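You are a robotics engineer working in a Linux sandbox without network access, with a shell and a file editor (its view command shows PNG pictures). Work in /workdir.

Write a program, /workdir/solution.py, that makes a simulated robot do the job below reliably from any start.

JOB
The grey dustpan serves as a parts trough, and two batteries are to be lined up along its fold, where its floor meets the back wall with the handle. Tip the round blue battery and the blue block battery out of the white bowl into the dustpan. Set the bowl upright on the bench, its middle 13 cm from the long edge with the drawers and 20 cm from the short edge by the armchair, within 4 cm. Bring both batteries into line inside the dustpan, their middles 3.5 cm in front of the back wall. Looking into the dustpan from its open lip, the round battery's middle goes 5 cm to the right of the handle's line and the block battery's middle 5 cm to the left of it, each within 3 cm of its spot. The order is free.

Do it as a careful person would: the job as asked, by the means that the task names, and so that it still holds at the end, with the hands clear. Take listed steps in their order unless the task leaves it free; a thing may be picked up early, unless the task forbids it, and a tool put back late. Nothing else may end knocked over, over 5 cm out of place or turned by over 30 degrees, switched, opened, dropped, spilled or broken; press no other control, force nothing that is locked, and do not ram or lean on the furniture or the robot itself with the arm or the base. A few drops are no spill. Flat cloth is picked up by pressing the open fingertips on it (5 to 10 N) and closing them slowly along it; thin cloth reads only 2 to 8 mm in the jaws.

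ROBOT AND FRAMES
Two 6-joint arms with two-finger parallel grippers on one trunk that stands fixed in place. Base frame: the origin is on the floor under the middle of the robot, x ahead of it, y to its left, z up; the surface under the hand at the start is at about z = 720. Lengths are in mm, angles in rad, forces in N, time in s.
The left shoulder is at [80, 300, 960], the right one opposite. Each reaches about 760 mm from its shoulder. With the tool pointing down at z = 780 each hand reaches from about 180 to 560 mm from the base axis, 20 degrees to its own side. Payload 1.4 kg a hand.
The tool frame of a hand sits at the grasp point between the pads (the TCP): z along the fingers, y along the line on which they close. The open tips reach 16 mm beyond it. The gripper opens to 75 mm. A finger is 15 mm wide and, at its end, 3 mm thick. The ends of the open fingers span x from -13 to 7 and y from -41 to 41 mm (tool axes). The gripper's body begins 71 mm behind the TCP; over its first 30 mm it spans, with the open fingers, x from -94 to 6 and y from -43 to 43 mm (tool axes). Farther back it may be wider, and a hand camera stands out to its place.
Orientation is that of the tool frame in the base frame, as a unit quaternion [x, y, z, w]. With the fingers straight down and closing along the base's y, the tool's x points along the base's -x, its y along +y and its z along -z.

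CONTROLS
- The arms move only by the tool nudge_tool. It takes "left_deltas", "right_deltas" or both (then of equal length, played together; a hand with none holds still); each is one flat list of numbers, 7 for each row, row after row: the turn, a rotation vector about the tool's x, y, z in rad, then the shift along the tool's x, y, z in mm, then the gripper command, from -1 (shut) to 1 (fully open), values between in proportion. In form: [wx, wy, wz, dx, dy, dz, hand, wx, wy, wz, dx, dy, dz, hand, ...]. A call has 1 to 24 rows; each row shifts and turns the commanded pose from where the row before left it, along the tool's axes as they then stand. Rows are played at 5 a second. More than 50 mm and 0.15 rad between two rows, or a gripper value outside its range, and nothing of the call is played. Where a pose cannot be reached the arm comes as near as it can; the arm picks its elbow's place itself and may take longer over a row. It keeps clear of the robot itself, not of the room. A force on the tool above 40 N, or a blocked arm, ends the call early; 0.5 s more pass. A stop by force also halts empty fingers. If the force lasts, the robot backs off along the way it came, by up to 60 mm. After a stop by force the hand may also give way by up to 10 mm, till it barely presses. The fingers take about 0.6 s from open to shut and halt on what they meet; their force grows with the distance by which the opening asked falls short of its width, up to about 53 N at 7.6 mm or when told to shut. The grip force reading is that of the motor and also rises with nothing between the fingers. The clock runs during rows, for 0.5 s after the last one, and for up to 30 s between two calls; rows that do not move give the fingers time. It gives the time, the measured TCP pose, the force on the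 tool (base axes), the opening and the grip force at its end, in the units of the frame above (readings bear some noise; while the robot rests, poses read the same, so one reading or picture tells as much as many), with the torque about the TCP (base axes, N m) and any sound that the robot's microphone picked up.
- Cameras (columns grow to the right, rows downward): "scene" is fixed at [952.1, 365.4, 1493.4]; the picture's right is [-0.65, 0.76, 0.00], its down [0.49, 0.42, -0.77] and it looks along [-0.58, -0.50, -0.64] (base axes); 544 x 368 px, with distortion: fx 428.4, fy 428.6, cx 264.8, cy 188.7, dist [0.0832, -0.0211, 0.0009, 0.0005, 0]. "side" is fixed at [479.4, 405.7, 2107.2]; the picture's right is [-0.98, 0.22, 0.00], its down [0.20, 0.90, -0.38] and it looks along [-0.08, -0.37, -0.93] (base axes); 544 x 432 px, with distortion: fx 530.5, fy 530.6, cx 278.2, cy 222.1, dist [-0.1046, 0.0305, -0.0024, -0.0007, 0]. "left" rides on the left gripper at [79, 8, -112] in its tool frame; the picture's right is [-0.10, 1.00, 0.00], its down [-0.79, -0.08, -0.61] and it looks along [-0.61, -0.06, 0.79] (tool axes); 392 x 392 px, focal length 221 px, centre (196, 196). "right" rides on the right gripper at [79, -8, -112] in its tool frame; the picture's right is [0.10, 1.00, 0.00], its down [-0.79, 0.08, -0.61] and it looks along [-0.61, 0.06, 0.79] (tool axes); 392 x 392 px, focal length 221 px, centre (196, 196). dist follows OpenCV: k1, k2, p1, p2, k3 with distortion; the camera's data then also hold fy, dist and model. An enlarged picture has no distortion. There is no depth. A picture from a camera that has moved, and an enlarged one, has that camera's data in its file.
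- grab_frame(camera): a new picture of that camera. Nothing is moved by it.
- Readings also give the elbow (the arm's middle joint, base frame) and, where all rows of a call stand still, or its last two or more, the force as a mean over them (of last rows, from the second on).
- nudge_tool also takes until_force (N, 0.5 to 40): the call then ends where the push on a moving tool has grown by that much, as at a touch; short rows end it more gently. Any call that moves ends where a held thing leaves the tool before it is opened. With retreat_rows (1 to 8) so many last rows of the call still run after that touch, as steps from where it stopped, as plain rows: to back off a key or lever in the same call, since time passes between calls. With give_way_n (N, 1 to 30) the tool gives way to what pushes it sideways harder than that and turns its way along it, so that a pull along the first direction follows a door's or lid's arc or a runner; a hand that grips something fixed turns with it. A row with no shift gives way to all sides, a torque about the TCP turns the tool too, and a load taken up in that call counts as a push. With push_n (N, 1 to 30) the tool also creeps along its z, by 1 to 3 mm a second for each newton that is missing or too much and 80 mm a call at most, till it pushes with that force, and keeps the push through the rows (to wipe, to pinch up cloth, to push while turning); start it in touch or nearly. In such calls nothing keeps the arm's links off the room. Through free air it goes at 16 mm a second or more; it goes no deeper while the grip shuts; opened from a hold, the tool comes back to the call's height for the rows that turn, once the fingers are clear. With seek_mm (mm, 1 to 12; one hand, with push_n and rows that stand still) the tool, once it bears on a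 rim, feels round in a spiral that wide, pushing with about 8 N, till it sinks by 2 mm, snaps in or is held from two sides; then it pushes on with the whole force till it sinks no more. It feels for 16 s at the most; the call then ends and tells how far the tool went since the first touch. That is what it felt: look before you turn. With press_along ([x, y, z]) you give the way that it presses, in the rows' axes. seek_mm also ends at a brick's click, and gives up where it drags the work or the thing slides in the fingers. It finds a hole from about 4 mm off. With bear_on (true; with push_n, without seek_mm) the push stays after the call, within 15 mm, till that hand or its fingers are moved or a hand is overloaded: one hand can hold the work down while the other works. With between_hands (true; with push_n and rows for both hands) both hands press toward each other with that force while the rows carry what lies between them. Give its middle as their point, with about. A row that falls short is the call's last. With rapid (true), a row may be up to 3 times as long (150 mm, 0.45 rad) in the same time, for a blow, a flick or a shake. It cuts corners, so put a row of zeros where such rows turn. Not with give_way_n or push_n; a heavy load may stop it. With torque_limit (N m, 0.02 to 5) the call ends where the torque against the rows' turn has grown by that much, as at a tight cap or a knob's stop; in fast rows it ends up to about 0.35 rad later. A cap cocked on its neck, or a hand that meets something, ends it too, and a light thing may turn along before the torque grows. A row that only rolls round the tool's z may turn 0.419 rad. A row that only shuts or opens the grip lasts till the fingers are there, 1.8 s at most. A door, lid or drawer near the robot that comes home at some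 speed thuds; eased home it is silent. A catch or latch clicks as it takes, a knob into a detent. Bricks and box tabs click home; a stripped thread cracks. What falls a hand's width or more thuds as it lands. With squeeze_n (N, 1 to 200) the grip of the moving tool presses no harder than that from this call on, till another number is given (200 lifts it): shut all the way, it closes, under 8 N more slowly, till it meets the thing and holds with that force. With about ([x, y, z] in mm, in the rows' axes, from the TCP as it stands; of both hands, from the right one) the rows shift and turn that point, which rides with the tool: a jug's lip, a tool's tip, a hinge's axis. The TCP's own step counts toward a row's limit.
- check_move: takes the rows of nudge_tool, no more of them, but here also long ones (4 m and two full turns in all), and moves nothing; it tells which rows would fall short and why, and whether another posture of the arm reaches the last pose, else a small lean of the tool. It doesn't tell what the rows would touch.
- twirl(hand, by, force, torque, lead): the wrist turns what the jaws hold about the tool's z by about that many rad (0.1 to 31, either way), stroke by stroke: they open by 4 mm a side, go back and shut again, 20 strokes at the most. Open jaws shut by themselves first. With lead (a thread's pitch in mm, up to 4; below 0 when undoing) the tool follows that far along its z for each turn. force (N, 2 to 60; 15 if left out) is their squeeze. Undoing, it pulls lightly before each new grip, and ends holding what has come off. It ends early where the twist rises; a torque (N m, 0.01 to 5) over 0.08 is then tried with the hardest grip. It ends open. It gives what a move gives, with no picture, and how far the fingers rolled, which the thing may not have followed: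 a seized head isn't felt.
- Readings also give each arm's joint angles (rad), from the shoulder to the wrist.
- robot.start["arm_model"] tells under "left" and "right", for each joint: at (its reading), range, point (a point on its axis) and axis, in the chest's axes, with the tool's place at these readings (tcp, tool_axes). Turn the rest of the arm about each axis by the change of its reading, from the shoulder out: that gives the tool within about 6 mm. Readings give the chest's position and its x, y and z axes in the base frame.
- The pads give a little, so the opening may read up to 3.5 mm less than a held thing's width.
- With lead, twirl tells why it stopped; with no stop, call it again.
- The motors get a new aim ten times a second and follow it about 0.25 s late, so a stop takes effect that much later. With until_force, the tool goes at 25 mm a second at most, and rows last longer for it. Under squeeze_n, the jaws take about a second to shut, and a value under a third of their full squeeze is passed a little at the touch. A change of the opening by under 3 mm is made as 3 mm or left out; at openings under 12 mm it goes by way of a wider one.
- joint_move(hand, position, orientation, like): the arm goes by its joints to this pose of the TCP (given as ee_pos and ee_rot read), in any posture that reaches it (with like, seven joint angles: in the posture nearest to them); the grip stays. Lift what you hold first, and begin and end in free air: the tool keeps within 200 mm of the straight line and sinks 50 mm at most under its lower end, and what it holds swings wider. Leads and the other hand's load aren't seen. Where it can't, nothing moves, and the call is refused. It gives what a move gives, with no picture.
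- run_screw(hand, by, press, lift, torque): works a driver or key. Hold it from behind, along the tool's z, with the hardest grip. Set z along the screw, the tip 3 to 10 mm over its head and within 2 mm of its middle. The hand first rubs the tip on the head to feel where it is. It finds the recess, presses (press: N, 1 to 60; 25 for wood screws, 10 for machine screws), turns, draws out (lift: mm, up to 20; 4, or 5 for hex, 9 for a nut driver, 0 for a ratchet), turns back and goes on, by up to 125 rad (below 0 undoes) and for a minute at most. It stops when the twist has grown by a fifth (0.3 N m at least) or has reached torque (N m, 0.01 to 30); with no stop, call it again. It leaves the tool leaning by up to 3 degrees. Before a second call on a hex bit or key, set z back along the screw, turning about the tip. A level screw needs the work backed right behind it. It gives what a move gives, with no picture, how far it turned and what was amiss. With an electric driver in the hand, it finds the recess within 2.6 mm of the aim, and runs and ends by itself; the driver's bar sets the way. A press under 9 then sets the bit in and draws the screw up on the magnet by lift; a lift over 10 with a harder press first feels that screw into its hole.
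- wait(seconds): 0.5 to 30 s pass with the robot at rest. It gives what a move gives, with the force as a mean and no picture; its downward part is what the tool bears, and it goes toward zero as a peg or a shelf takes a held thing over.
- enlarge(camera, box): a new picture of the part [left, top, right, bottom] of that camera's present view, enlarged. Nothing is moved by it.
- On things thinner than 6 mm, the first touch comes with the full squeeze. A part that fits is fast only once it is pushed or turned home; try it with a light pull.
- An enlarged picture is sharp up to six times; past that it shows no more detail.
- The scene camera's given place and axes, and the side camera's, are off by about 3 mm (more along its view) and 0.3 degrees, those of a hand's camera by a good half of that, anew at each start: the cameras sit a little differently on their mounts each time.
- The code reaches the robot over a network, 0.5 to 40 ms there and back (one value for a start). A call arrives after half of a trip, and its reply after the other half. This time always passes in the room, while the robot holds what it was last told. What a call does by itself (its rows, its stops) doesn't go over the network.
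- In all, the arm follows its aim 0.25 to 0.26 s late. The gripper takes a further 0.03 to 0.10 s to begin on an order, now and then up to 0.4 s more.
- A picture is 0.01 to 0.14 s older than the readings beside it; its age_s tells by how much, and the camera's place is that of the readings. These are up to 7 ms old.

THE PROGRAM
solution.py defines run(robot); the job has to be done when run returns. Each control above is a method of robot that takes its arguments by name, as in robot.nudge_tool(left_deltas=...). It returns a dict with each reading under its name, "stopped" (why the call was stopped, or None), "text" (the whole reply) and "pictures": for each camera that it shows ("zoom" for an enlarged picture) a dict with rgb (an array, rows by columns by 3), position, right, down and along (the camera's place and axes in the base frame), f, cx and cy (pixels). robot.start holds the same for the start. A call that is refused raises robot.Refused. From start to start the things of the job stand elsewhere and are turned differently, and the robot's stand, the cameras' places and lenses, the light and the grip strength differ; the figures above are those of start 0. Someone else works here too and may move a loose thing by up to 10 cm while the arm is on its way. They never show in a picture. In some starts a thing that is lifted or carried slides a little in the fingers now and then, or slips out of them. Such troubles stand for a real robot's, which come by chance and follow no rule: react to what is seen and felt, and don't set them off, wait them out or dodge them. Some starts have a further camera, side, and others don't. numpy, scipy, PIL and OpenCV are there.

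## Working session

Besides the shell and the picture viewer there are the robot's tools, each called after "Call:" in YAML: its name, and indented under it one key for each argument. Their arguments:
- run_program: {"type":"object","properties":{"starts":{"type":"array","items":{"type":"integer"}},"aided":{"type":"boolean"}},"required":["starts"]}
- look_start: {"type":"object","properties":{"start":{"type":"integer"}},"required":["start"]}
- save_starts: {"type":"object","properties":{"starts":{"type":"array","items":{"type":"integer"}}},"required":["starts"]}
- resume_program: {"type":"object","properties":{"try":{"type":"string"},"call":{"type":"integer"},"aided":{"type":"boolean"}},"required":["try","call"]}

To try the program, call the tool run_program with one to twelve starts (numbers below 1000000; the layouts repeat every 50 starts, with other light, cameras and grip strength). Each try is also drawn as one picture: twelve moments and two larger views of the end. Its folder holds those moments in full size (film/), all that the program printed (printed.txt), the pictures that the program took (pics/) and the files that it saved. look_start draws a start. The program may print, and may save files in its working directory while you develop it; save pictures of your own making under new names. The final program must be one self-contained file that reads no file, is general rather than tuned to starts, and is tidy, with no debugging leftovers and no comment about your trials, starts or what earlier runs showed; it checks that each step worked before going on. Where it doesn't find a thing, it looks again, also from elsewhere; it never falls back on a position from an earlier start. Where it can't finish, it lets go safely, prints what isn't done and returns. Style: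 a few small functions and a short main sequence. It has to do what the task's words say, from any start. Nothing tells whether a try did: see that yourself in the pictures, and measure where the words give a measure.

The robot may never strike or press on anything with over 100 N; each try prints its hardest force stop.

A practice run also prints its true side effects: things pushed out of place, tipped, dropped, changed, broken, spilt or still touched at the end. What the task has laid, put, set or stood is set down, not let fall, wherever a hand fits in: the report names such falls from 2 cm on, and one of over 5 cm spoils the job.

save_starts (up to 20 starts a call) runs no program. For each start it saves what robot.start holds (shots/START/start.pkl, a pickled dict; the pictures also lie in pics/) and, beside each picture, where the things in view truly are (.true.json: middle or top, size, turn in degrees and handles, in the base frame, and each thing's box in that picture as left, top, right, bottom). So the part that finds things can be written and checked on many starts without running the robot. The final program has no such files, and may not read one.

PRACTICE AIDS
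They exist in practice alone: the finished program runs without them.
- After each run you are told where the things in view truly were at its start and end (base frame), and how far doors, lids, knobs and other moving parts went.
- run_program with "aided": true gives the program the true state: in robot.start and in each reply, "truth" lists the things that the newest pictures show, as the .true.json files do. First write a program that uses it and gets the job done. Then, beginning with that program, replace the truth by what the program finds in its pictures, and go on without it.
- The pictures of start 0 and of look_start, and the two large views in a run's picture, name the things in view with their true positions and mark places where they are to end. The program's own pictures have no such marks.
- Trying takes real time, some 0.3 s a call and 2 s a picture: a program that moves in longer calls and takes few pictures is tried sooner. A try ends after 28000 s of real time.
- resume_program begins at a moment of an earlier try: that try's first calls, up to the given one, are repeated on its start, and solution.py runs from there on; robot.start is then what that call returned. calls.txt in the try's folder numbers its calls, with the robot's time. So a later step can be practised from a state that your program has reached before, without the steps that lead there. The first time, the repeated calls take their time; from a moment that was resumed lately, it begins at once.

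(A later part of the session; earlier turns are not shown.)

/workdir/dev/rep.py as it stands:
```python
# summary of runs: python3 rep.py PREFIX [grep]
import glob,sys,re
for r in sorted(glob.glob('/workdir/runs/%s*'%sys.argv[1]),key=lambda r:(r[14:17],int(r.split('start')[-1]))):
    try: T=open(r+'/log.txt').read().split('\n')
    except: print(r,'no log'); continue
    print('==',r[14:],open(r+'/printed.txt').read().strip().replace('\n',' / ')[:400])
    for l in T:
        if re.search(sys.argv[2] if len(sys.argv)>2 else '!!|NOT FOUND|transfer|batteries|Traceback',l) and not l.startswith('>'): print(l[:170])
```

```bash
cd /workdir/dev; cat build.sh; wc -l src/*; cat m.py; python rep.py 043 | head -60
```

```text
#!/bin/bash
cd /workdir; if [ "$1" = final ]; then cat dev/src/*.py > solution.py; else cat dev/src/*.py dev/tail.py > solution.py; fi; python3 -c "import ast;ast.parse(open('solution.py').read())"; wc -l solution.py
   97 src/10_geometry.py
  228 src/20_vision.py
  199 src/30_arms.py
  104 src/40_station.py
  194 src/50_bowl.py
  108 src/60_batteries.py
  185 src/70_lineup.py
   80 src/90_main.py
 1195 total
from lib import *
def report(rows):
    for s,bowl,pan,aa,bl,off in rows:
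        C=turn('z',np.pi/4)@on_bench((320,490,0)) if s%50==40 else on_bench((320+off[0],490+off[1],0))
        P=true_pose(dict(name='dustpan',centre=pan[:2],yaw=pan[2])); e=lambda F,p,g:round(float(np.linalg.norm(transform(np.linalg.inv(F),(*p,720))[:2]-g)))
        print(s,'bowl',e(C,bowl,(130,-200)),'round',e(P,aa,(35,50)),'block',e(P,bl,(35,-50)),end=' | ')
def bench_offset(s):
    for f in sorted(glob.glob('/workdir/shots/%d/pics/*.true.json'%(s%50)))+sorted(glob.glob('/workdir/runs/*_start%d/pics/*.true.json'%(s%50))):
        for t in json.load(open(f))['things']:
            o={'middle bench drawer':(498,-295),'left bench drawer':(498,168),'speaker panel':(642,-340),'speaker cabinet':(715,-158),'nail brush':(390,-720),'speaker housing':(778,155)}.get(t['name'])
            if o and 'centre' in t: return np.round((np.array(t['centre'][:2])-o)/50)*50
== 043_start290 tip_batteries: stopped in row 7 (left hand): the held thing left the tool; the commanded pose is now the measured one / put_bowl_away: the left arm cannot carry the bowl there / line_up: the round battery is no longer where it was / Done.
   spot bench corner NOT FOUND
  !! glide stopped in row 7 (left hand): the held thing left the tool; the commanded pose is now the measured one
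  !! carry stopped in row 7 (left hand): the held thing left the tool; the commanded pose is now the measured one
   spot bench corner NOT FOUND
   spot bench corner NOT FOUND
   spot bowl NOT FOUND
   batteries block 18 (108,16|-64) s=1362 round 14 (60,1|-160) s=291 true aa[73  3 19] bl[109  16  13]
   transfer round w 14 o 25 room 7.0 merit 13.9 lean 0.42 -> (35,50|-90) n 14 h 13
   batteries block 18 (108,16|-64) s=1367 round 14 (60,2|-160) s=245 true aa[73  3 19] bl[109  16  13]
   transfer round w 14 o 25 room 6.8 merit 13.8 lean 0.42 -> (35,50|89) n 19 h 13
   batteries block 18 (110,16|-64) s=1369 round 14 (34,24|-78) s=556 true aa[35 22 11] bl[111  17  13]
   transfer block w 48 o 68 room 7.0 merit 15.9 lean 0.30 -> (35,-50|-90) n 8 h 11
   batteries block 18 (36,-58|-90) s=1333 round 14 (33,24|-79) s=551 true aa[35 22 11] bl[ 37 -55  12]
   transfer round w 14 o 25 room 7.0 merit 13.9 lean 0.42 -> (35,50|-90) n 5 h 13
   batteries block 18 (36,-58|-89) s=1336 round 14 (37,60|-83) s=561 true aa[40 57 11] bl[ 37 -55  12]
== 043_start316 Done.
   batteries block 18 (75,1|-68) s=1319 round 14 (108,-3|-66) s=423 true aa[106  -1  11] bl[72  5 12]
   transfer block w 48 o 68 room 7.0 merit 18.0 lean 0.00 -> (35,-50|-90) n 7 h 11
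   batteries block 18 (39,-51|-89) s=1265 round 14 (107,-3|-65) s=392 true aa[106  -1  11] bl[ 36 -47  12]
   transfer round w 50 o 70 room 7.0 merit 18.0 lean 0.00 -> (35,50|-90) n 7 h 11
   batteries block 18 (36,-51|-90) s=1272 round 14 (36,53|-90) s=430 true aa[36 54 10] bl[ 36 -47  12]
== 043_start449 Done.
   batteries block 18 (78,-10|10) s=1315 round 14 (15,24|-113) s=532 true aa[18 23 10] bl[78 -9 12]
   transfer block w 48 o 68 room 7.0 merit 18.0 lean 0.00 -> (35,-50|89) n 15 h 11
   batteries block 18 (31,-46|-89) s=1388 round 14 (15,23|-113) s=523 true aa[17 23 10] bl[ 33 -47  12]
   transfer round w 0 o 7 room 4.0 merit -2.6 lean 0.50 -> (52,63|-133) n 1 DRAG
   batteries block 18 (30,-46|-89) s=1400 round 14 (15,30|-109) s=560 true aa[18 30 10] bl[ 33 -47  12]
   transfer round w 50 o 61 room -0.2 merit 27.0 lean 0.42 -> (35,50|-90) n 6 h 11
   batteries block 18 (32,-46|-90) s=1188 round 14 (31,49|-89) s=476 true aa[32 49 10] bl[ 32 -48  12]
== 043_start514 Done.
   batteries block 18 (81,5|-2) s=1246 round 14 (94,45|98) s=551 true aa[93 47 11] bl[77  7 12]
   transfer block w 48 o 68 room 7.0 merit 18.0 lean 0.00 -> (35,-50|89) n 17 h 11
   batteries block 18 (35,-48|-90) s=1328 round 14 (91,45|99) s=543 true aa[92 47 11] bl[ 37 -48  12]
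   transfer round w 50 o 70 room 7.0 merit 18.0 lean 0.00 -> (35,50|-90) n 28 h 11
   batteries block 18 (35,-48|-90) s=1323 round 14 (37,47|-90) s=458 true aa[38 48 10] bl[ 37 -48  12]
```

```bash
cd /workdir; ls runs/043_start290 runs/043_start290/film; sed -n 150,260p runs/043_start290/log.txt | cut -c1-200
```

```text
runs/043_start290:
calls.txt
film
film.png
log.pkl
log.txt
pics
printed.txt
solution.py

runs/043_start290/film:
00_0s.png
01_32s.png
02_44s.png
03_65s.png
04_83s.png
05_126s.png
06_155s.png
07_196s.png
08_247s.png
09_311s.png
10_365s.png
11_448s.png
#30 look left  t=-1 bow(292,211,751|-33,0) dus(518,70,752|137,0) aa (494,88,739|-27,139) blo(459,103,733|-17,90)
   spot bowl [294. 220.] 0.0 err [2. 9.] [0.85 0.58 8.01] err [ 1. -0.  1.] [ 0.  -3.   0.5]
      l t=201.8 [383. 196. 801.] err [ 1. -1.  1.] [-0.  0.  0.] lag [3. 0. 3.] F [-4.  3.  2.] w 40.1 m 0.21
      l t=203.3 [368. 200. 758.] err [0. 0. 2.] [-0.  0.  0.] lag [3. 1. 5.] F [0. 0. 2.] w 40.1 m 0.36
      open 0 -> 5.8
> set_bowl_down
      l t=205.7 [368. 200. 778.] err [ -4.   1. -11.] [ 0.  1. -0.] lag [-6.  3. -3.] F [ 4. -2. -2.] w 5.5 m 0.35
      l t=207.0 [368. 200. 778.] err [ 5. -2. -5.] [-1. -1.  0.] lag [-1.  1. -8.] F [ 1. -0. -3.] w 5.5 m 0.35
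      l t=208.1 [368. 200. 778.] err [ 4. -2.  1.] [-0. -1.  0.] lag [ 3. -0. -7.] F [ 1. -1. -2.] w 5.5 m 0.34
      l t=210.4 [355. 298. 778.] err [-1. -2.  1.] [0. 0. 0.] lag [ 2. -2. -6.] F [ 3. -1. -3.] w 5.5 m 0.38
      l t=212.9 [354. 408. 778.] err [3. 2. 5.] [ 0. -1.  0.] lag [ 5. -1. -1.] F [-4. -1.  0.] w 5.5 m 0.45
      l t=214.8 [336. 509. 778.] err [1. 1. 0.] [ 0. -0.  0.] lag [ 5.  1. -0.] F [-4. -2. -0.] w 5.5 m 0.38
      l t=216.8 [279. 578. 778.] err [-1.  0.  1.] [ 0.  0. -0.] lag [4. 1. 0.] F [ 0. -0. -1.] w 5.5 m 0.35
      l t=219.5 [125. 533. 778.] err [ 0.  2. -3.] [-0.  0.  0.] lag [ 4.  3. -3.] F [ 3.  2. -2.] w 5.5 m 0.71
   carried
      l t=220.4 [125. 533. 780.] err [ 0.  2. -4.] [0. 0. 0.] lag [ 5.  4. -6.] F [ 2.  2. -4.] w 5.5 m 0.70
      l t=221.3 [125. 533. 780.] err [ 0.  2. -1.] [ 1. -0.  0.] lag [ 5.  6. -8.] F [ 3.  1. -6.] w 5.5 m 0.70
      l t=222.4 [125. 533. 768.] err [0. 1. 8.] [ 0. -0. -1.] lag [5. 8. 0.] F [ 0. -0. -0.] w 5.5 m 0.72
      l t=223.3 [125. 534. 773.] err [-1. -1.  1.] [-1.  0. -0.] lag [4. 6. 1.] F [ 0. -1.  0.] w 5.5 m 0.73
      l t=224.2 [124. 532. 771.] err [-0. -1.  0.] [-0.  0. -0.] lag [4. 5. 1.] F [-2. -2.  0.] w 5.5 m 0.73
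      l t=225.1 [125. 532. 769.] err [-1. -1.  2.] [-0.  0.  0.] lag [3. 4. 4.] F [-1. -2.  3.] w 5.5 m 0.73
      l t=226.1 [124. 532. 768.] err [-1. -1.  2.] [-0.  0. -0.] lag [2. 3. 6.] F [-2. -1.  4.] w 5.5 m 0.73
      l t=227.0 [124. 532. 767.] err [-1. -1.  2.] [-0.  0.  0.] lag [1. 2. 8.] F [-1. -1.  6.] w 5.5 m 0.73
      l t=227.9 [123. 531. 774.] err [ 0. -0. -5.] [ 0. -0. -0.] lag [1. 2. 4.] F [-2. -1.  1.] w 5.5 m 0.73
   touched [-2. -2. 11.]
      open 40 -> 40.3
      l t=230.9 [138. 549. 830.] err [-3. -2. -6.] [-1.  1. -0.] lag [-2. -0. -2.] F [-0.  0. -2.] w 40.3 m 0.49
> put_bowl_away
      open 75 -> 74.9
      l t=236.3 [  17.  417. 1008.] err [ 1.  0. -0.] [ 0. -0.  0.] lag [-1.  0. -2.] F [ 2. -1. -2.] w 74.9 m 0.05
#31 look left  t=-1 bow(87,473,751|28,0) dus(518,70,752|137,0) aa (494,88,739|-27,139) blo(459,103,733|-17,90)
   spot bench corner [-137.  591.] 43.6 err  [ 0.9   0.64 13.96] err [ 1. -1.  1.] [ 0.4 -2.1  0.4]
      l t=240.4 [ 77. 442. 966.] err [ 0. -0.  1.] [ 1. -0.  0.] lag [-1. -0. -2.] F [-2.  0. -2.] w 74.9 m 0.23
#32 look left  t=-1 bow(87,473,751|28,0) dus(518,70,752|137,0) aa (494,88,739|-27,139) blo(459,103,733|-17,90)
   spot bowl [ 83. 475.] 0.0 err [-4.  2.] [0.9  0.49 8.35] err [ 1. -0.  0.] [-1.2 -0.5  0.5]
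> grip_bowl
      open 40 -> 40.1
      l t=248.2 [134. 563. 860.] err [1. 1. 3.] [ 0. -0. -1.] lag [0. 0. 1.] F [-2. -4.  0.] w 40.1 m 0.36
      l t=249.3 [134. 563. 824.] err [0. 3. 2.] [ 1. -0. -0.] lag [1. 3. 4.] F [1. 1. 1.] w 40.1 m 0.49
#33 look left  t=-1 bow(87,473,751|28,0) dus(518,70,752|137,0) aa (494,88,739|-27,139) blo(459,103,733|-17,90)
   spot bowl [ 79. 474.] 0.0 err [-8.  1.] [0.85 0.56 8.  ] err [ 1.  1. -4.] [-2.7 -2.3  0.3]
      l t=250.9 [126. 554. 801.] err [ 1. -2. -2.] [-1. -0.  0.] lag [1. 1. 1.] F [1. 1. 1.] w 40.1 m 0.54
      l t=252.2 [118. 540. 758.] err [1. 0. 0.] [-0. -0.  0.] lag [3. 1. 2.] F [-1. -0.  1.] w 40.1 m 0.57
      open 0 -> 5.3
> set_bowl_down
      l t=254.8 [122. 542. 778.] err [ -0.   1. -10.] [ 1. -0.  1.] lag [-1. -3. -4.] F [-1. -1. -2.] w 5.0 m 0.55
      l t=255.9 [122. 542. 778.] err [ 1.  4. -2.] [ 1. -0.  1.] lag [ 1.  1. -6.] F [-1.  1. -4.] w 5.0 m 0.55
      l t=258.4 [123. 606. 778.] err [2. 3. 0.] [-0.  0. -1.] lag [ 2.  3. -6.] F [ 2.  3. -3.] w 5.0 m 0.39
   carried
      l t=259.4 [123. 606. 780.] err [ 0. -0.  1.] [ 0. -0. -0.] lag [ 2.  3. -5.] F [ 1.  3. -2.] w 5.0 m 0.40
      l t=260.5 [123. 606. 768.] err [-1.  3.  5.] [ 1. -1.  0.] lag [2. 6. 0.] F [-1. -5.  1.] w 5.0 m 0.41
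      l t=261.4 [122. 608. 771.] err [0. 1. 2.] [-0.  0.  0.] lag [2. 7. 3.] F [0. 0. 2.] w 5.0 m 0.40
      l t=262.3 [123. 607. 770.] err [0. 0. 0.] [ 0.  0. -0.] lag [2. 7. 3.] F [-0. -0.  1.] w 5.0 m 0.40
      l t=263.2 [123. 607. 767.] err [-0.  0.  2.] [-0.  0.  0.] lag [2. 7. 5.] F [0. 1. 1.] w 5.0 m 0.40
      l t=264.1 [123. 607. 766.] err [-1. -1.  2.] [-0.  0. -0.] lag [1. 6. 7.] F [1. 1. 3.] w 5.0 m 0.40
      l t=265.0 [122. 605. 773.] err [ 0. -0. -5.] [-0. -0. -0.] lag [1. 5. 2.] F [-0.  0.  1.] w 5.0 m 0.40
   touched [-1. -1. 10.]
      open 40 -> 40.1
      l t=267.6 [127. 625. 830.] err [-0. -6. -7.] [-1.  0.  0.] lag [ 1. -2. -5.] F [ 0.  1. -1.] w 40.1 m 0.20
> put_bowl_away
      open 75 -> 74.9
      l t=273.8 [ 35. 436. 998.] err [-2.  1.  1.] [-0. -0.  0.] lag [-1.  0. -2.] F [ 2. -0. -2.] w 74.9 m 0.17
#34 look left  t=-1 bow(108,539,751|41,0) dus(518,70,752|137,0) aa (494,88,739|-27,139) blo(459,103,733|-17,90)
   spot bench corner [-127.  582.] 44.0 err  [ 0.89  0.61 13.52] err [ 2.  1. -3.] [-1.7 -1.2  0.3]
> line_up
      l t=280.8 [474. 101. 906.] err [2. 2. 4.] [ 0. -1.  0.] lag [1. 2. 2.] F [-4.  4. -1.] w 74.9 m 0.37
#35 look left  t=-1 bow(108,539,751|41,0) dus(518,70,752|137,0) aa (494,88,739|-27,139) blo(459,103,733|-17,90)
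   spot dustpan [554.  43.] 135.1 err [5. 3.] [0.95 0.28 7.53] err [2. 1. 4.] [-0.4 -0.2  0.3]
#36 look left [61, 0, 305, 244] t=-1 bow(108,539,751|41,0) dus(518,70,752|137,0) aa (494,88,739|-27,139) blo(459,103,733|-17,90)
   batteries block 18 (108,16|-64) s=1362 round 14 (60,1|-160) s=291 true aa[73  3 19] bl[109  16  13]
   transfer round w 14 o 25 room 7.0 merit 13.9 lean 0.42 -> (35,50|-90) n 14 h 13
> reach_battery
      open 25 -> 25.0
      l t=285.8 [502. 112. 860.] err [ 2. -2.  3.] [ 0. -0. -0.] lag [3. 0. 6.] F [0. 1. 2.] w 25.0 m 0.52
      l t=287.1 [502. 112. 794.] err [-0. -1.  0.] [0. 0. 0.] lag [ 3. -0.  6.] F [ 1. -2.  3.] w 25.0 m 0.69
#37 look left  t=-1 bow(108,539,751|41,0) dus(518,70,752|137,0) aa (494,88,739|-27,139) blo(459,103,733|-17,90)
   spot dustpan [554.  41.] 135.9 err [4. 1.] [0.91 0.13 7.27] err [2. 1. 5.] [-1.1  0.2  0.2]
#38 look left [137, 60, 258, 181] t=-1 bow(108,539,751|41,0) dus(518,70,752|137,0) aa (494,88,739|-27,139) blo(459,103,733|-17,90)
   seen round (55,1|-155) s=143 true aa[73  3 19] bl[109  16  13]
> line_up
      open 75 -> 74.9
      l t=290.8 [475. 102. 906.] err [  0.   2. -12.] [-0.  2.  0.] lag [ 0.  2. -9.] F [-4.  2. -2.] w 74.9 m 0.45
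#39 look left  t=-1 bow(108,539,751|41,0) dus(518,70,752|137,0) aa (494,88,739|-27,139) blo(459,103,733|-17,90)
   spot dustpan [554.  43.] 135.2 err [4. 3.] [0.95 0.29 7.46] err [2. 1. 3.] [-0.7  0.   0.3]
#40 look left [66, 0, 323, 257] t=-1 bow(108,539,751|41,0) dus(518,70,752|137,0) aa (494,88,739|-27,139) blo(459,103,733|-17,90)
   batteries block 18 (108,16|-64) s=1367 round 14 (60,2|-160) s=245 true aa[73  3 19] bl[109  16  13]
   transfer round w 14 o 25 room 6.8 merit 13.8 lean 0.42 -> (35,50|89) n 19 h 13
> reach_battery
      open 25 -> 25.2
      l t=296.0 [484.  74. 860.] err [ 1. -2. 11.] [-1. -1. -0.] lag [ 2. -0.  6.] F [-5.  5.  0.] w 25.2 m 0.57
      l t=297.3 [484.  74. 794.] err [ 2. -1.  0.] [-0. -0.  0.] lag [ 4. -1.  6.] F [ 1. -2.  2.] w 25.2 m 0.71
#41 look left  t=-1 bow(108,539,751|41,0) dus(518,70,752|137,0) aa (494,88,739|-27,139) blo(459,103,733|-17,90)
   spot dustpan [556.  43.] 135.9 err [6. 3.] [0.92 0.24 7.28] err [ 2.  1. -0.] [-1.  -0.8  0.1]
#42 look left [129, 62, 251, 183] t=-1 bow(108,539,751|41,0) dus(518,70,752|137,0) aa (494,88,739|-27,139) blo(459,103,733|-17,90)
   seen round (57,-1|-170) s=185 true aa[73  3 19] bl[109  16  13]
      l t=298.6 [488.  78. 794.] err [ -4.   2. -11.] [1. 1. 0.] lag [-1.  1. -5.] F [ 3. -2. -1.] w 25.2 m 0.76
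      l t=299.6 [488.  78. 794.] err [ 0.  1. -1.] [ 0. -0. -0.] lag [-0.  1. -6.] F [ 3. -4. -1.] w 25.2 m 0.78
      l t=300.9 [503.  81. 760.] err [-1. -0.  8.] [-0. -0.  0.] lag [-2.  1.  2.] F [-5.  3.  1.] w 25.2 m 0.74
      l t=302.0 [503.  81. 760.] err [ 2. -1.  2.] [-0. -0. -0.] lag [-0.  1.  4.] F [-6.  3.  1.] w 25.2 m 0.71
      l t=303.1 [508.  82. 749.] err [-1.  1. -0.] [ 0.  0. -0.] lag [-1.  1.  4.] F [-6.  2.  1.] w 25.2 m 0.69
      l t=304.0 [508.  82. 746.] err [ 1. -0. -0.] [-0. -0.  0.] lag [-1.  1.  4.] F [-5.  3.  2.] w 25.2 m 0.67
      l t=304.9 [510.  82. 743.] err [ 0. -0.  2.] [-0. -0. -0.] lag [-0.  1.  6.] F [-5.  3.  1.] w 25.2 m 0.66
      l t=305.8 [511.  82. 742.] err [ 0. -1.  3.] [-0. -0. -0.] lag [ 0. -0.  9.] F [-6.  3.  4.] w 25.2 m 0.66
      l t=306.7 [510.  81. 750.] err [ 2.  0. -4.] [-0. -0. -0.] lag [2. 0. 5.] F [-0. -1.  2.] w 25.2 m 0.66
   touched [-0. -1.  6.]
      open 0 -> 13.0
      l t=309.3 [505.  80. 753.] err [-1.  2. -3.] [-1.  0. -0.] lag [1. 2. 2.] F [-4.  4.  2.] w 12.7 m 0.60
      l t=311.0 [503.  75. 753.] err [ 2.  1. -6.] [ 1. -0.  1.] lag [ 3.  3. -4.] F [ 3. -1. -2.] w 12.7 m 0.72
      l t=312.9 [501.  67. 753.] err [-4.  2. -4.] [ 0.  1. -0.] lag [-2.  5. -8.] F [ 5. -2. -1.] w 12.7 m 0.93
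      l t=314.8 [499.  59. 753.] err [-0. -3. -0.] [-0.  0. -0.] lag [-2.  2. -8.] F [ 4. -3. -2.] w 12.7 m 1.02
      l t=316.8 [498.  51. 753.] err [-1.  0. -1.] [-0.  0. -0.] lag [-2.  2. -9.] F [-0. -0. -2.] w 12.7 m 0.93
```

```bash
cd /workdir/dev; cat src/10_geometry.py src/20_vision.py
```

```text
"""Tip two batteries from a bowl into a dustpan, put the bowl away and line the batteries up.

Lengths are in mm and angles in rad. Poses are 4 x 4 matrices in the base frame; a "place" is
(x, y, yaw) on the bench. The bench's frame lies at its corner by the armchair: x runs along the
short edge, y along the long edge and off the bench. The dustpan's frame lies on the bench, at the
foot of the back wall on the handle's line: x runs to the open lip, y to the right of someone who
looks in from the lip.
"""
from collections import namedtuple
from contextlib import suppress
from functools import lru_cache
from itertools import permutations, product

import cv2
import numpy as np
from scipy.ndimage import binary_fill_holes
from scipy.spatial.transform import Rotation

BENCH = 720.0
PAN_FLOOR = 3.5
BOWL_SPOT = (130, -200)                                   # in the bench's frame
BATTERY_SPOTS = {"round": (35, 50), "block": (35, -50)}   # in the dustpan's frame
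BOWL_PROFILE = [(15, 0), (35, 0), (38, 3), (64, 15), (74, 28), (86, 61)]   # radius, height
ON_BENCH_DOUBT = (30, 30, 0.1, 0.001, 0.001, 0.1)         # shifts and turns that a fit may make
UP = np.array([0.0, 0.0, 1.0])
DOWN = np.diag([-1.0, 1.0, -1.0, 1.0])                    # fingers down, camera toward the robot


class Trouble(Exception):
    """A step did not work; it may be tried again."""


# ---------------------------------------------------------------- geometry

def shift(x=0.0, y=0.0, z=0.0):
    pose = np.eye(4)
    pose[:3, 3] = x, y, z
    return pose


def turn(axes, *angles):
    pose = np.eye(4)
    pose[:3, :3] = Rotation.from_euler(axes, angles if len(angles) > 1 else angles[0]).as_matrix()
    return pose


def on_bench(place):
    return shift(place[0], place[1], BENCH) @ turn("z", place[2])


def transform(pose, points):
    return np.asarray(points, float) @ pose[:3, :3].T + pose[:3, 3]


def offset(pose, change):
    """The pose shifted by change[:3] and turned on the spot by change[3:], along the base's axes."""
    result = shift(*(pose[:3, 3] + change[:3]))
    result[:3, :3] = Rotation.from_rotvec(change[3:]).as_matrix() @ pose[:3, :3]
    return result


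def difference(a, b):
    """The change for which offset(a, change) is b."""
    return np.r_[b[:3, 3] - a[:3, 3], Rotation.from_matrix(b[:3, :3] @ a[:3, :3].T).as_rotvec()]


def separation(a, b):
    """How much two poses differ, a hundredth of a radian counting as a millimetre."""
    return np.linalg.norm(difference(a, b) * (1, 1, 1, 100, 100, 100))


def between(a, b, mm, rad):
    """Evenly spaced poses after a up to b, no farther apart than given."""
    change = difference(a, b)
    count = int(max(np.linalg.norm(change[:3]) / mm, np.linalg.norm(change[3:]) / rad)) + 1
    return [offset(a, change * (i + 1) / count) for i in range(count)]


def through(stops):
    return stops[:1] + [pose for a, b in zip(stops, stops[1:]) for pose in between(a, b, 25, 0.12)]


def corners(xs, ys, zs):
    return np.array(list(product(xs, ys, zs)), float)


def lattice(low, high, count):
    """Points all through the box between two opposite corners."""
    return corners(*np.linspace(low, high, count).T)


def heading_of(pose):
    return np.arctan2(pose[1, 0], pose[0, 0])


def apart(a, b):
    return np.linalg.norm((a - b)[:2, 3])

# ---------------------------------------------------------------- pictures

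class View:
    """A picture with its camera, which is rigidly tied to a mount whose pose is a little uncertain."""

    def __init__(self, picture, mount=None, doubt=(4, 0.005)):
        self.picture = picture
        self.eye = shift(*picture["position"])
        axes = np.c_[picture["right"], picture["down"], picture["along"]]
        self.eye[:3, :3] = Rotation.from_matrix(axes).as_matrix()
        self.mount = self.eye if mount is None else mount
        self.on_mount = np.linalg.inv(self.mount) @ self.eye
        self.doubt = np.repeat(doubt, 3)
        self.lab = cv2.cvtColor(picture["rgb"].astype(np.float32) / 255, cv2.COLOR_RGB2Lab)
        self.lab[..., 0] = cv2.GaussianBlur(self.lab[..., 0], (0, 0), 0.7)
        self.lab[..., 1:] = cv2.GaussianBlur(self.lab[..., 1:], (0, 0), 1.2)
        dx, dy = (cv2.Sobel(self.lab, cv2.CV_32F, *order, scale=1 / 8) for order in ((1, 0), (0, 1)))
        contrast = (dx * dx + dy * dy).sum(2, keepdims=True)
        grain = np.dstack([(dy * dy - dx * dx).sum(2), (-2 * dx * dy).sum(2)]) / (contrast + 4)
        self.grain = cv2.GaussianBlur(grain, (0, 0), 2.5)   # the direction of edges, as a doubled angle
        red, _, blue = cv2.split(cv2.GaussianBlur(picture["rgb"].astype(np.float32), (0, 0), 0.8))
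        self.brightness = blue + red + 12
        self.blueness = (blue - red) / self.brightness
        self.free = np.pad(np.ones(np.array(self.lab.shape[:2]) - 6, np.uint8), 3)

    def set_mount(self, mount):
        self.mount, self.eye = mount, mount @ self.on_mount

    def project(self, points, mount=None):
        eye = self.eye if mount is None else mount @ self.on_mount
        local = (np.asarray(points) - eye[:3, 3]) @ eye[:3, :3]
        depth = np.maximum(local[..., 2], 5)
        x, y = local[..., 0] / depth, local[..., 1] / depth
        if "dist" in self.picture:
            k1, k2, p1, p2, k3 = self.picture["dist"]
            r2 = np.minimum(x * x + y * y, 1.2)
            radial = 1 + r2 * (k1 + r2 * (k2 + r2 * k3))
            x, y = (x * radial + 2 * p1 * x * y + p2 * (r2 + 2 * x * x),
                    y * radial + 2 * p2 * x * y + p1 * (r2 + 2 * y * y))
        f = self.picture["f"]
        return np.stack([f * x + self.picture["cx"], self.picture.get("fy", f) * y + self.picture["cy"]], -1) - 0.5

    def hide(self, points):
        """Leave out the part of the picture that the convex body with these corners covers."""
        points = points[(points - self.eye[:3, 3]) @ self.eye[:3, 2] > 15]
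        if len(points):
            cv2.fillConvexPoly(self.free, cv2.convexHull(self.project(points).round().astype(np.int32)), 0)

    def shows(self, pixels):
        height, width = self.free.shape
        return self.free[np.clip(pixels[..., 1], 0, height - 1).astype(int),
                         np.clip(pixels[..., 0], 0, width - 1).astype(int)] > 0


def sample(image, pixels):
    return cv2.remap(image, pixels.astype(np.float32), None, cv2.INTER_LINEAR, borderMode=cv2.BORDER_REPLICATE)


# ---------------------------------------------------------------- dustpan, bowl and bench

# edges: rows of a point and a direction; spots: rows of a point and its expected tone;
# tone: weights of L, a and b; area: the values of x, y and yaw to search, in the bench's frame
# or, for the bench itself, in each of the STANDS;
# focus: the point to aim a hand's camera at, and from how far.
Shape = namedtuple("Shape", "name edges spots tone area focus")
STANDS = [on_bench((0, 0, yaw)) for yaw in np.arange(-1, 1.01, 0.02)]   # how the bench may be turned to the robot


def line(a, b, spacing=8):
    """Edge points from a to b."""
    a, b = np.array(a, float), np.array(b, float)
    count = int(np.ceil(np.linalg.norm(b - a) / spacing))
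    steps = (np.arange(count)[:, None] + 0.5) / count
    return np.c_[a + steps * (b - a), np.tile((b - a) / np.linalg.norm(b - a), (count, 1))]


def ring(radius, z, count):
    """Edge points on a level circle."""
    angles = np.arange(count) * 2 * np.pi / count
    cos, sin, zero = np.cos(angles), np.sin(angles), np.zeros(count)
    return np.c_[radius * cos, radius * sin, zero + z, -sin, cos, zero]


def toned(*groups):
    return np.vstack([np.c_[points[:, :3], np.full(len(points), tone)] for tone, points in groups])


def mirrored(*segments):
    """Edge points on the segments and on their mirror images across y = 0."""
    return np.vstack([line(*np.multiply(ends, (1, sign, 1))) for ends in segments for sign in (1, -1)])


PAN_WALLS = mirrored(((-2, 14, 47.5), (-2, 121.5, 47.5)), ((-2, 121.5, 47.5), (50, 121.5, 47.5)),
                     ((50, 121.5, 47.5), (203, 121.5, 4)))
PAN = Shape(
    "dustpan",
    np.vstack([PAN_WALLS, mirrored(((214, 0, 1), (214, 120, 1)), ((168, 0, 5.5), (168, 110, 5.5)),
                                   ((-12, 11.5, 46), (-116, 11.5, 53)))]),
    toned((0.0, corners((180, 203), range(-105, 106, 35), [3])),
          (0.55, corners((60, 120, 153), range(-90, 91, 45), [3])),
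          (0.5, corners(range(-115, -10, 25), [0], [55])),
          (1.0, corners((228, 245), range(-105, 106, 35), [0])),
          (0.9, corners((-40, -95), (-85, -35, 35, 85), [45])),
          (0.9, corners((150, 195), (-140, 140), [12]))),
    (1, 0, 0), (np.arange(-30, 350, 12), np.arange(-1050, -330, 12), np.arange(-np.pi, np.pi, np.pi / 30)),
    (68, 0, 0, 310))
BOWL = Shape(
    "bowl", ring(85.7, 60.5, 90),
    toned((1.0, ring(78, 61, 24)), (1.0, ring(62, 61, 12)), (0.0, ring(96, 61, 24)), (0.0, ring(110, 61, 12))),
    (1, 0, -2.5), (np.arange(-30, 350, 6), np.arange(-1000, 0, 6), [0.0]),
    (0, 0, 61, 310))
BOWL_POINTS = np.vstack([ring(radius, z, 24)[:, :3] for radius, z in BOWL_PROFILE])
BOWL_COVER = 1.1 * BOWL_POINTS
CORNER = Shape(
    "bench corner", np.vstack([line((0, -10, 0), (0, -800, 0), 12), line((10, 0, 0), (400, 0, 0))]),
    toned((1.0, corners((5, 14), range(-750, -10, 30), [0])), (1.0, corners(range(20, 300, 20), (-5, -14), [0])),
          (0.0, corners((-5, -14), range(-750, -10, 30), [0])), (0.0, corners(range(20, 300, 20), (5, 14), [0]))),
    (1, 0, 0), (np.arange(200, 460, 6), np.arange(320, 660, 6), [0.0]),
    (95, -165, 0, 420))


def likeness(view, shape, points):
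    """For each set of the shape's spots: how well the picture's tones agree with it, times the share seen."""
    pixels = view.project(points)
    seen = view.shows(pixels)
    count = seen.sum(1, keepdims=True) + 1e-6
    found, wanted = sample(view.lab @ np.float32(shape.tone), pixels), shape.spots[:, 3]
    found = (found - (found * seen).sum(1, keepdims=True) / count) * seen
    wanted = (wanted - (wanted * seen).sum(1, keepdims=True) / count) * seen
    spread = ((found ** 2).sum(1) + 25 * count[:, 0]) * ((wanted ** 2).sum(1) + 0.5)
    return (found * wanted).sum(1) / np.sqrt(spread) * np.sqrt(seen.mean(1))


def alignment(view, points, directions):
    """For each set of the shape's edge points: how well the picture's edges run along them."""
    pixels = view.project(points)
    along = view.project(points + directions) - pixels
    angle = 2 * np.arctan2(along[..., 1], along[..., 0])
    grain, seen = sample(view.grain, pixels), view.shows(pixels)
    agreement = (grain[..., 0] * np.cos(angle) + grain[..., 1] * np.sin(angle)) * seen
    return agreement.mean(1) / np.sqrt(seen.mean(1) + 0.05)


def search(view, shape, frames, area):
    """The pose, in the area of one of the frames, at which the view looks most like the shape."""
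    xs, ys, yaws = area
    steps, edges, options = corners(xs, ys, [0]), shape.edges[::3], []
    for frame, yaw in product(frames, yaws):
        grid, turned = transform(frame, steps)[:, None], turn("z", heading_of(frame) + yaw)
        scores = likeness(view, shape, grid + transform(turned, shape.spots[:, :3]))
        scores += 2 * alignment(view, grid + transform(turned, edges[:, :3]), transform(turned, edges[:, 3:]))
        options.append((scores.max(), *grid[scores.argmax(), 0, :2], heading_of(turned)))
    return on_bench(max(options)[1:])


def nearest_edges(view, points, directions, mount, reach):
    """Pixel, normal and weight of the strongest edge within reach of each projected point."""
    pixels = view.project(points, mount)
    along = view.project(points + directions, mount) - pixels
    along /= np.linalg.norm(along, axis=1, keepdims=True) + 1e-9
    normal = along[:, ::-1] * (-1, 1)
    steps = np.arange(-reach - 1.5, reach + 1.6, 0.5)
    across = pixels[:, None] + steps[:, None] * normal[:, None]
    profile = sum(sample(view.lab, across + s * along[:, None]) for s in (-1.5, 0, 1.5)) * (1 / 3, 2 / 3, 2 / 3)
    contrast = np.linalg.norm(profile[:, 4:] - profile[:, :-4], axis=2) * view.shows(across[:, 2:-2])
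    before, here, after, steps = contrast[:, :-2], contrast[:, 1:-1], contrast[:, 2:], steps[3:-3]
    merit = np.sqrt(here) * np.exp(-0.5 * (steps / reach) ** 2) * (here >= before) * (here > after)
    best = np.arange(len(points)), merit.argmax(1)
    fine = 0.25 * np.clip((before - after)[best] / np.minimum((before + after - 2 * here)[best], -1e-6), -1, 1)
    weight = np.minimum(here[best] / 6, 1) * (merit[best] > 0) * view.shows(pixels)
    return pixels + (steps[best[1]] + fine)[:, None] * normal, normal, weight


Fit = namedtuple("Fit", "pose mount matched likeness spread")   # spread: the doubt left in x and y


def fit(view, shape, start, doubt=ON_BENCH_DOUBT):
    """Move the shape and the view's mount, within their doubts, until its edges meet those in the picture."""
    doubts, state = np.r_[doubt, view.doubt], np.zeros(12)

    def unpack(x):
        return offset(start, (x * doubts)[:6]), offset(view.mount, (x * doubts)[6:])

    def misses(x):
        pose, mount = unpack(x)
        return ((view.project(transform(pose, shape.edges[:, :3]), mount) - pixels) * normals).sum(1)

    for reach in (12, 10, 8, 6, 4, 3, 2, 2):
        pose, mount = unpack(state)
        pixels, normals, weights = nearest_edges(
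            view, transform(pose, shape.edges[:, :3]), shape.edges[:, 3:] @ pose[:3, :3].T, mount, reach)
        for _ in range(4):
            miss = misses(state)
            slopes = np.array([(misses(state + 1e-4 * e) - miss) * 1e4 for e in np.eye(12)])
            trusted = slopes * 0.2 * weights / (miss ** 2 + (0.25 * reach) ** 2)
            certainty = trusted @ slopes.T + np.eye(12)
            state -= np.linalg.solve(certainty, trusted @ miss + state)
    pose, mount = unpack(state)
    seen = view.shows(view.project(transform(pose, shape.edges[:, :3]), mount))
    matched = seen & (np.abs(misses(state)) < 1.5) & (weights > 0.4)
    spots = transform(view.mount @ np.linalg.inv(mount) @ pose, shape.spots[:, :3])
    return Fit(pose, mount, matched.sum() / (seen.sum() + 5), likeness(view, shape, spots[None])[0],
               (np.sqrt(np.diag(np.linalg.inv(certainty))) * doubts)[:2].max())


def guesses(view, shape, last, frames):
    """Poses to fit from: where the shape last was, then around the best match there or in the frames."""
    area, steps = shape.area, np.arange(-128, 129, 8)
    if last is not None:
        yield last
        frames, area = [last], (steps, steps, [0.0] if shape is BOWL else np.arange(-0.5, 0.55, 0.1))
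    start = search(view, shape, frames, area)
    for x, y in product((0, -18, 18), repeat=2):
        yield shift(x, y) @ start


def find(view, shape, last=None, frames=()):
    """The best fit of the shape, or None if the view does not show it. At its last pose it takes less proof."""
    best, bar = None, 0.8
    for guess in guesses(view, shape, last, frames):
        found, credit = fit(view, shape, guess), 0.15 if guess is last else 0
        proof = found.matched + found.likeness / 2 - found.spread / 50 + credit
        if found.matched + credit > 0.75 and proof > bar:
            best, bar = found, proof
            if found.matched > 0.85:
                break
    return best
```

```bash
cd /workdir/dev; cat src/30_arms.py src/40_station.py
```

```text
# ---------------------------------------------------------------- arms

SHOULDERS = {"left": np.array([60, 300, 960]), "right": np.array([60, -300, 960])}
TRUNK = np.eye(4), (-75, -430, 808), (166, 430, 872)      # the box round the beam that bears the arms
TRAVEL_HEIGHT = BENCH + 140
HOVER = shift(z=-60)                                      # the hand before and after a grip, in the tool's frame
LAG_LIMITS = (-20, -20, -16, -0.15, -0.15, -0.15), (20, 20, 30, 0.15, 0.15, 0.15)   # more than this is a push
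WRIST = np.array([-44, 0, -166.4])                        # in the tool's frame
FINGER = np.array([(16, -6, 3), (0, -15, 7), (-29, -40, 15), (-71, -94, 27)])   # z, least x, thickness
HAND_PARTS = [lattice((-98, -75, -118), (8, 75, -68), 3), lattice((-85, -45, -270), (40, 45, -118), 3)]


def reach_margin(side, poses):
    """The least room that a joint has left with the tool at each pose; below zero it is out of reach."""
    axes = poses[..., :3, :3]
    x, y, z = np.moveaxis(poses[..., :3, 3] + axes @ WRIST - SHOULDERS[side], -1, 0)
    cos, sin = (x / np.hypot(x, y))[..., None], (y / np.hypot(x, y))[..., None]
    ahead = cos * axes[..., 0, :] + sin * axes[..., 1, :]
    aside = cos * axes[..., 1, :] - sin * axes[..., 0, :]
    pitch = np.arctan2(ahead[..., 2], axes[..., 2, 2]) % (2 * np.pi)
    out, up = np.hypot(x, y) - 20 - 74 * np.sin(pitch), z - 74 * np.cos(pitch)
    span = np.hypot(out, up)
    bend = 2 * np.arccos(np.minimum(span / 516, 1))
    forearm = np.arctan2(out, up) + 0.51 * bend + 0.24
    yaw, roll = np.arcsin(aside[..., 2]), np.arctan2(aside[..., 0], aside[..., 1])
    return np.min([(516 - span) / 100, 2.8 - bend, 1.536 - abs(pitch - forearm), 1.536 - abs(yaw), 2.06 - abs(roll)], 0)


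def leaned(side, pose, pivot):
    """The pose, leaned toward the shoulder about the pivot by as little as brings it well within reach."""
    away = np.cross(pivot - SHOULDERS[side], UP)
    options = np.array([shift(*pivot) @ offset(np.eye(4), np.r_[0, 0, 0, angle * away / np.linalg.norm(away)])
                        @ shift(*-pivot) @ pose for angle in np.arange(0, 0.9, 0.1)])
    return options[np.minimum(reach_margin(side, options), 0.25).argmax()]


def bearing(side, pose):
    """How far the arm is swung round its shoulder with the tool at the pose."""
    x, y, _ = transform(pose, WRIST) - SHOULDERS[side]
    return np.arctan2(y, x)


def swing(side, start, end):
    """Poses from start to end, along which the arm swings round its shoulder and its wrist does not wind up."""
    shoulder, ends = shift(*SHOULDERS[side]), []
    for pose in (start, end):
        angle = bearing(side, pose)
        ends.append(np.r_[angle, difference(DOWN, np.linalg.inv(shoulder @ turn("z", angle)) @ pose)])
    return [shoulder @ turn("z", state[0]) @ offset(DOWN, state[1:]) for state in np.linspace(*ends, 5)]


def finger_points(opening, side):
    """Points on the outline of one finger (side is 1 or -1), in the tool's frame."""
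    return np.array([(x, side * (opening / 2 + y), z) for z in np.r_[16:-50:-4, -60, -71]
                     for x in np.linspace(np.interp(-z, -FINGER[:, 0], FINGER[:, 1]), 7, 7)
                     for y in (0, np.interp(-z, -FINGER[:, 0], FINGER[:, 2]))])


@lru_cache
def hand_points(opening):
    return np.vstack([finger_points(opening, 1), finger_points(opening, -1), *HAND_PARTS])


class Hand:
    """One arm. Its pose is the reading as corrected by its camera; its commands make up for the arm's sag."""

    def __init__(self, station, side):
        self.station, self.side = station, side
        self.error = np.zeros(6)    # of the reading, along the arm's axes
        self.command, self.grip = self.read_pose, 1.0
        self.trail = []     # the poses through which it has carried what it holds

    def read(self, name):
        return self.station.reading[f"{self.side}_{name}"]

    @property
    def read_pose(self):
        pose = shift(*self.read("ee_pos"))
        pose[:3, :3] = Rotation.from_quat(self.read("ee_rot")).as_matrix()
        return pose

    @property
    def pose(self):
        return offset(self.read_pose, self.arm_axes(self.read_pose) @ self.error)

    @property
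    def lag(self):
        return difference(self.read_pose, self.command)

    @property
    def holding(self):
        return self.grip == -1 and self.read("width") > 1.2

    def arm_axes(self, pose):
        """The axes, for shifts and for turns, that swing round the shoulder with the arm."""
        return np.kron(np.eye(2), turn("z", bearing(self.side, pose))[:3, :3])

    def correct(self, true_pose):
        self.error = self.arm_axes(self.read_pose).T @ difference(self.read_pose, true_pose)

    def bodies(self):
        """Convex bodies that cover the hand and the arm."""
        pad, elbow = corners((-3, 3), (-3, 3), (-3, 3)), np.array(self.read("elbow"))
        fingers = [(finger_points(self.read("width"), side)[:, None] + pad).reshape(-1, 3) for side in (1, -1)]
        links = (SHOULDERS[self.side], elbow), (elbow, transform(self.pose, WRIST + (0, 0, -74)))
        return ([transform(self.pose, part) for part in fingers + HAND_PARTS]
                + [np.vstack([a + 13 * pad, b + 13 * pad]) for a, b in links])

    def play(self, rows):
        for first in range(0, len(rows), 24):
            deltas = {f"{self.side}_deltas": np.ravel(rows[first:first + 24]).tolist()}
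            reply = self.station.reading = self.station.robot.nudge_tool(**deltas)
            if reply["stopped"] or "out of reach" in reply["text"]:
                self.command = self.read_pose
                raise Trouble(reply["stopped"] or f"the {self.side} arm does not reach")

    def glide(self, path, pace=1.0):
        """Follow the poses once, aiming beyond them by as much as the hand now trails its command."""
        lag, rows = np.clip(self.lag, *LAG_LIMITS), []
        for pose in path:
            beyond = offset(pose, lag - self.arm_axes(pose) @ self.error)
            for aim in between(self.command, beyond, 30 * pace, 0.12 * pace):
                step = difference(np.eye(4), np.linalg.inv(self.command) @ aim)
                rows.append([*step[3:], *step[:3], self.grip])
                self.command = aim
        self.play(rows + [[0] * 6 + [self.grip]])

    def move(self, *path, pace=1.0, within=8.0):
        """Follow the poses and settle on the last one."""
        self.glide(path, pace)
        for _ in range(3):
            miss = separation(self.pose, path[-1])
            if miss < within:
                return
            if miss > 45 or self.lag[2] < -20:
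                raise Trouble(f"the {self.side} hand is held back")
            self.glide(path[-1:], pace / 2)

    def carry(self, path):
        """Lift what is held to the first pose and follow the others slowly, making up for the sag on the way."""
        self.trail.append(path[0])
        self.move(path[0], pace=0.4, within=5)
        for first in range(1, len(path), 3):
            if not self.holding:
                raise Trouble(f"the {self.side} hand has lost what it held")
            self.glide(path[first:first + 3], pace=0.6)
            self.trail.extend(path[first:first + 3])

    def touch_down(self, pose, up=UP):
        """Sink onto the pose in small steps until the hand stops sinking, then take the pressure off."""
        self.move(shift(*22 * up) @ pose, pace=0.5, within=4)
        self.glide([shift(*10 * up) @ pose], pace=0.3)
        heights = [np.inf, self.pose[2, 3]]
        for _ in range(20):
            miss = difference(self.pose, pose)[:3]
            self.glide([shift(*(miss - miss @ up * up) / 2 - 3 * up) @ self.pose])
            heights.append(self.pose[2, 3])
            if heights[-3] - heights[-1] < 2 and self.lag[2] < -7:
                break
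        self.glide([shift(*5 * up) @ self.pose])

    def travel(self, goal, within=8.0):
        """Go to the pose, passing above everything on the bench."""
        ends = (shift(z=max(TRAVEL_HEIGHT - pose[2, 3], 0)) @ pose for pose in (self.pose, goal))
        *way, above = (leaned(self.side, pose, pose[:3, 3]) for pose in swing(self.side, *ends))
        self.move(*way, above if goal[2, 3] < TRAVEL_HEIGHT else goal, within=20)
        if goal[2, 3] < TRAVEL_HEIGHT:
            self.move(goal, within=within)

    def park(self):
        """Raise the hand, fingers ahead, above the room that the other arm needs."""
        rest = shift(*SHOULDERS[self.side] + (420, 0, 330)) @ turn("y", -np.pi / 2) @ DOWN
        if separation(self.pose, rest) > 35:
            self.travel(rest)

    def set_opening(self, opening):
        self.grip = float(np.clip(opening / 37.5 - 1, -1, 1))
        self.play([[0] * 6 + [self.grip]] * 2)

    def close(self):
        """Shut the fingers and return the width of what they hold."""
        self.set_opening(0)
        self.trail = [self.pose]
        return self.read("width")

    def recover(self):
        """Put back what the hand still holds, let go and rise clear."""
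        if self.holding and len(self.trail) > 1:
            start, *way = self.trail
            with suppress(Trouble):
                self.carry(way[::-1])
            with suppress(Trouble):
                self.touch_down(shift(z=start[2, 3] - self.pose[2, 3]) @ self.pose)
        if self.grip == -1:
            self.set_opening(self.read("width") + 25)
        if self.pose[2, 3] < BENCH + 58:
            self.move(self.pose @ HOVER, pace=0.5, within=20)


# ---------------------------------------------------------------- looking

def lookout(side, target, distance):
    """A pose from which the hand's camera looks down the target's z axis, clear of the fingers."""
    above = DOWN @ shift(0.24 * distance - 79, 0, 112 - 0.97 * distance)
    options = [leaned(side, target @ turn("z", yaw) @ above, target[:3, 3]) for yaw in (0, np.pi)]
    return max(options, key=lambda pose: min(reach_margin(side, pose), 0.1))


class Station:
    """The robot, its last reading, the poses at which it last saw things and the grips that it has tried."""

    def __init__(self, robot):
        self.robot, self.reading, self.known, self.tried = robot, robot.start, {}, []
        self.hands = {side: Hand(self, side) for side in SHOULDERS}
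        self.fixed_cameras = [camera for camera in robot.start["pictures"] if camera not in self.hands]

    def nearest(self, pose):
        """The hand whose shoulder is nearer to the pose."""
        return self.hands["left" if pose[1, 3] > 0 else "right"]

    def hand_for(self, shape):
        return self.nearest(self.known[shape.name] @ shift(*shape.focus[:3]))

    def park(self, but=None):
        for hand in self.hands.values():
            if hand is not but:
                hand.park()

    def aim(self, hand, target, distance):
        """Bring the hand's camera over the target, once the other hand is out of its way."""
        self.park(but=hand)
        hand.travel(lookout(hand.side, target, distance))

    def look(self, camera, box=None):
        """A new view, enlarged if a box is given, in which the robot's own body is left out."""
        reply = self.robot.enlarge(camera=camera, box=box) if box else self.robot.grab_frame(camera=camera)
        picture, hand = reply["pictures"]["zoom" if box else camera], self.hands.get(camera)
        view = View(picture, hand.read_pose, doubt=(7, 0.04)) if hand else View(picture)
        if hand:
            view.set_mount(hand.pose)
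        for body in self.hands["left"].bodies() + self.hands["right"].bodies() + [lattice(*TRUNK[1:], 12)]:
            view.hide(body)
        return view

    def close_up(self, hand, view, middle, radius):
        """An enlarged view of all that lies within the radius of the point."""
        pixels, size = view.project(middle + ring(radius, 0, 12)[:, :3]), len(view.free)
        half = min(np.ptp(pixels, axis=0).max(), size) / 2
        centre = np.clip((pixels.min(0) + pixels.max(0)) / 2, half, size - half)
        return self.look(hand.side, np.r_[centre - half, centre + half].astype(int).tolist())

    def spot(self, shape, camera, anywhere=False):
        """Look for the shape near where it last was, or anywhere. Returns the view that shows it, or None."""
        view = self.look(camera)
        if shape is PAN:
            view.hide(transform(self.known["bowl"], BOWL_COVER))
        frames = STANDS if shape is CORNER else [self.known["bench corner"]]
        found = find(view, shape, None if anywhere else self.known[shape.name], frames)
        if not found:
            return None
        self.known[shape.name] = shift(*found.pose[:3, 3]) if shape is BOWL else found.pose
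        view.set_mount(found.mount)
        view.doubt = view.doubt / 10
        if camera in self.hands:
            self.hands[camera].correct(found.mount)
        return view

    def vantages(self, shape):
        """Places to look from: round the robot for the bench's corner, along the bench for the things on it."""
        if shape is CORNER:
            return [on_bench((0, 0, yaw)) @ shift(400, 300) for yaw in (0, 0.8, -0.4, 0.2, -0.8)]
        return [self.known["bench corner"] @ shift(130, y) for y in np.quantile(shape.area[1], (0.5, 0.2, 0.8))]

    def seek(self, shape, by_hand=False):
        """Search the whole bench for the shape, with the fixed cameras and then from one place after another."""
        if not by_hand and shape is not CORNER:
            self.park()
            if any(self.spot(shape, camera, anywhere=True) for camera in self.fixed_cameras):
                return
        for vantage in self.vantages(shape):
            hand = self.nearest(vantage)
            self.aim(hand, vantage, 420)
            if self.spot(shape, hand.side, anywhere=True):
                return
        raise Trouble(f"the {shape.name} is nowhere to be seen")

    def inspect(self, shape, hand):
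        """Bring the hand's camera over the thing and return the view in which it was found."""
        if hand.grip < 1:
            hand.set_opening(75)
        lost = False
        for attempt in range(4):
            if lost:
                self.seek(shape, by_hand=attempt == 2)
            aimed, (x, y, z, distance) = self.known[shape.name], shape.focus
            self.aim(hand, aimed @ shift(x, y, z), distance + 25 * attempt)
            view = self.spot(shape, hand.side)
            lost = not view
            if view and apart(aimed, self.known[shape.name]) < 40:
                return view
        raise Trouble(f"the {shape.name} cannot be made out from above")
```

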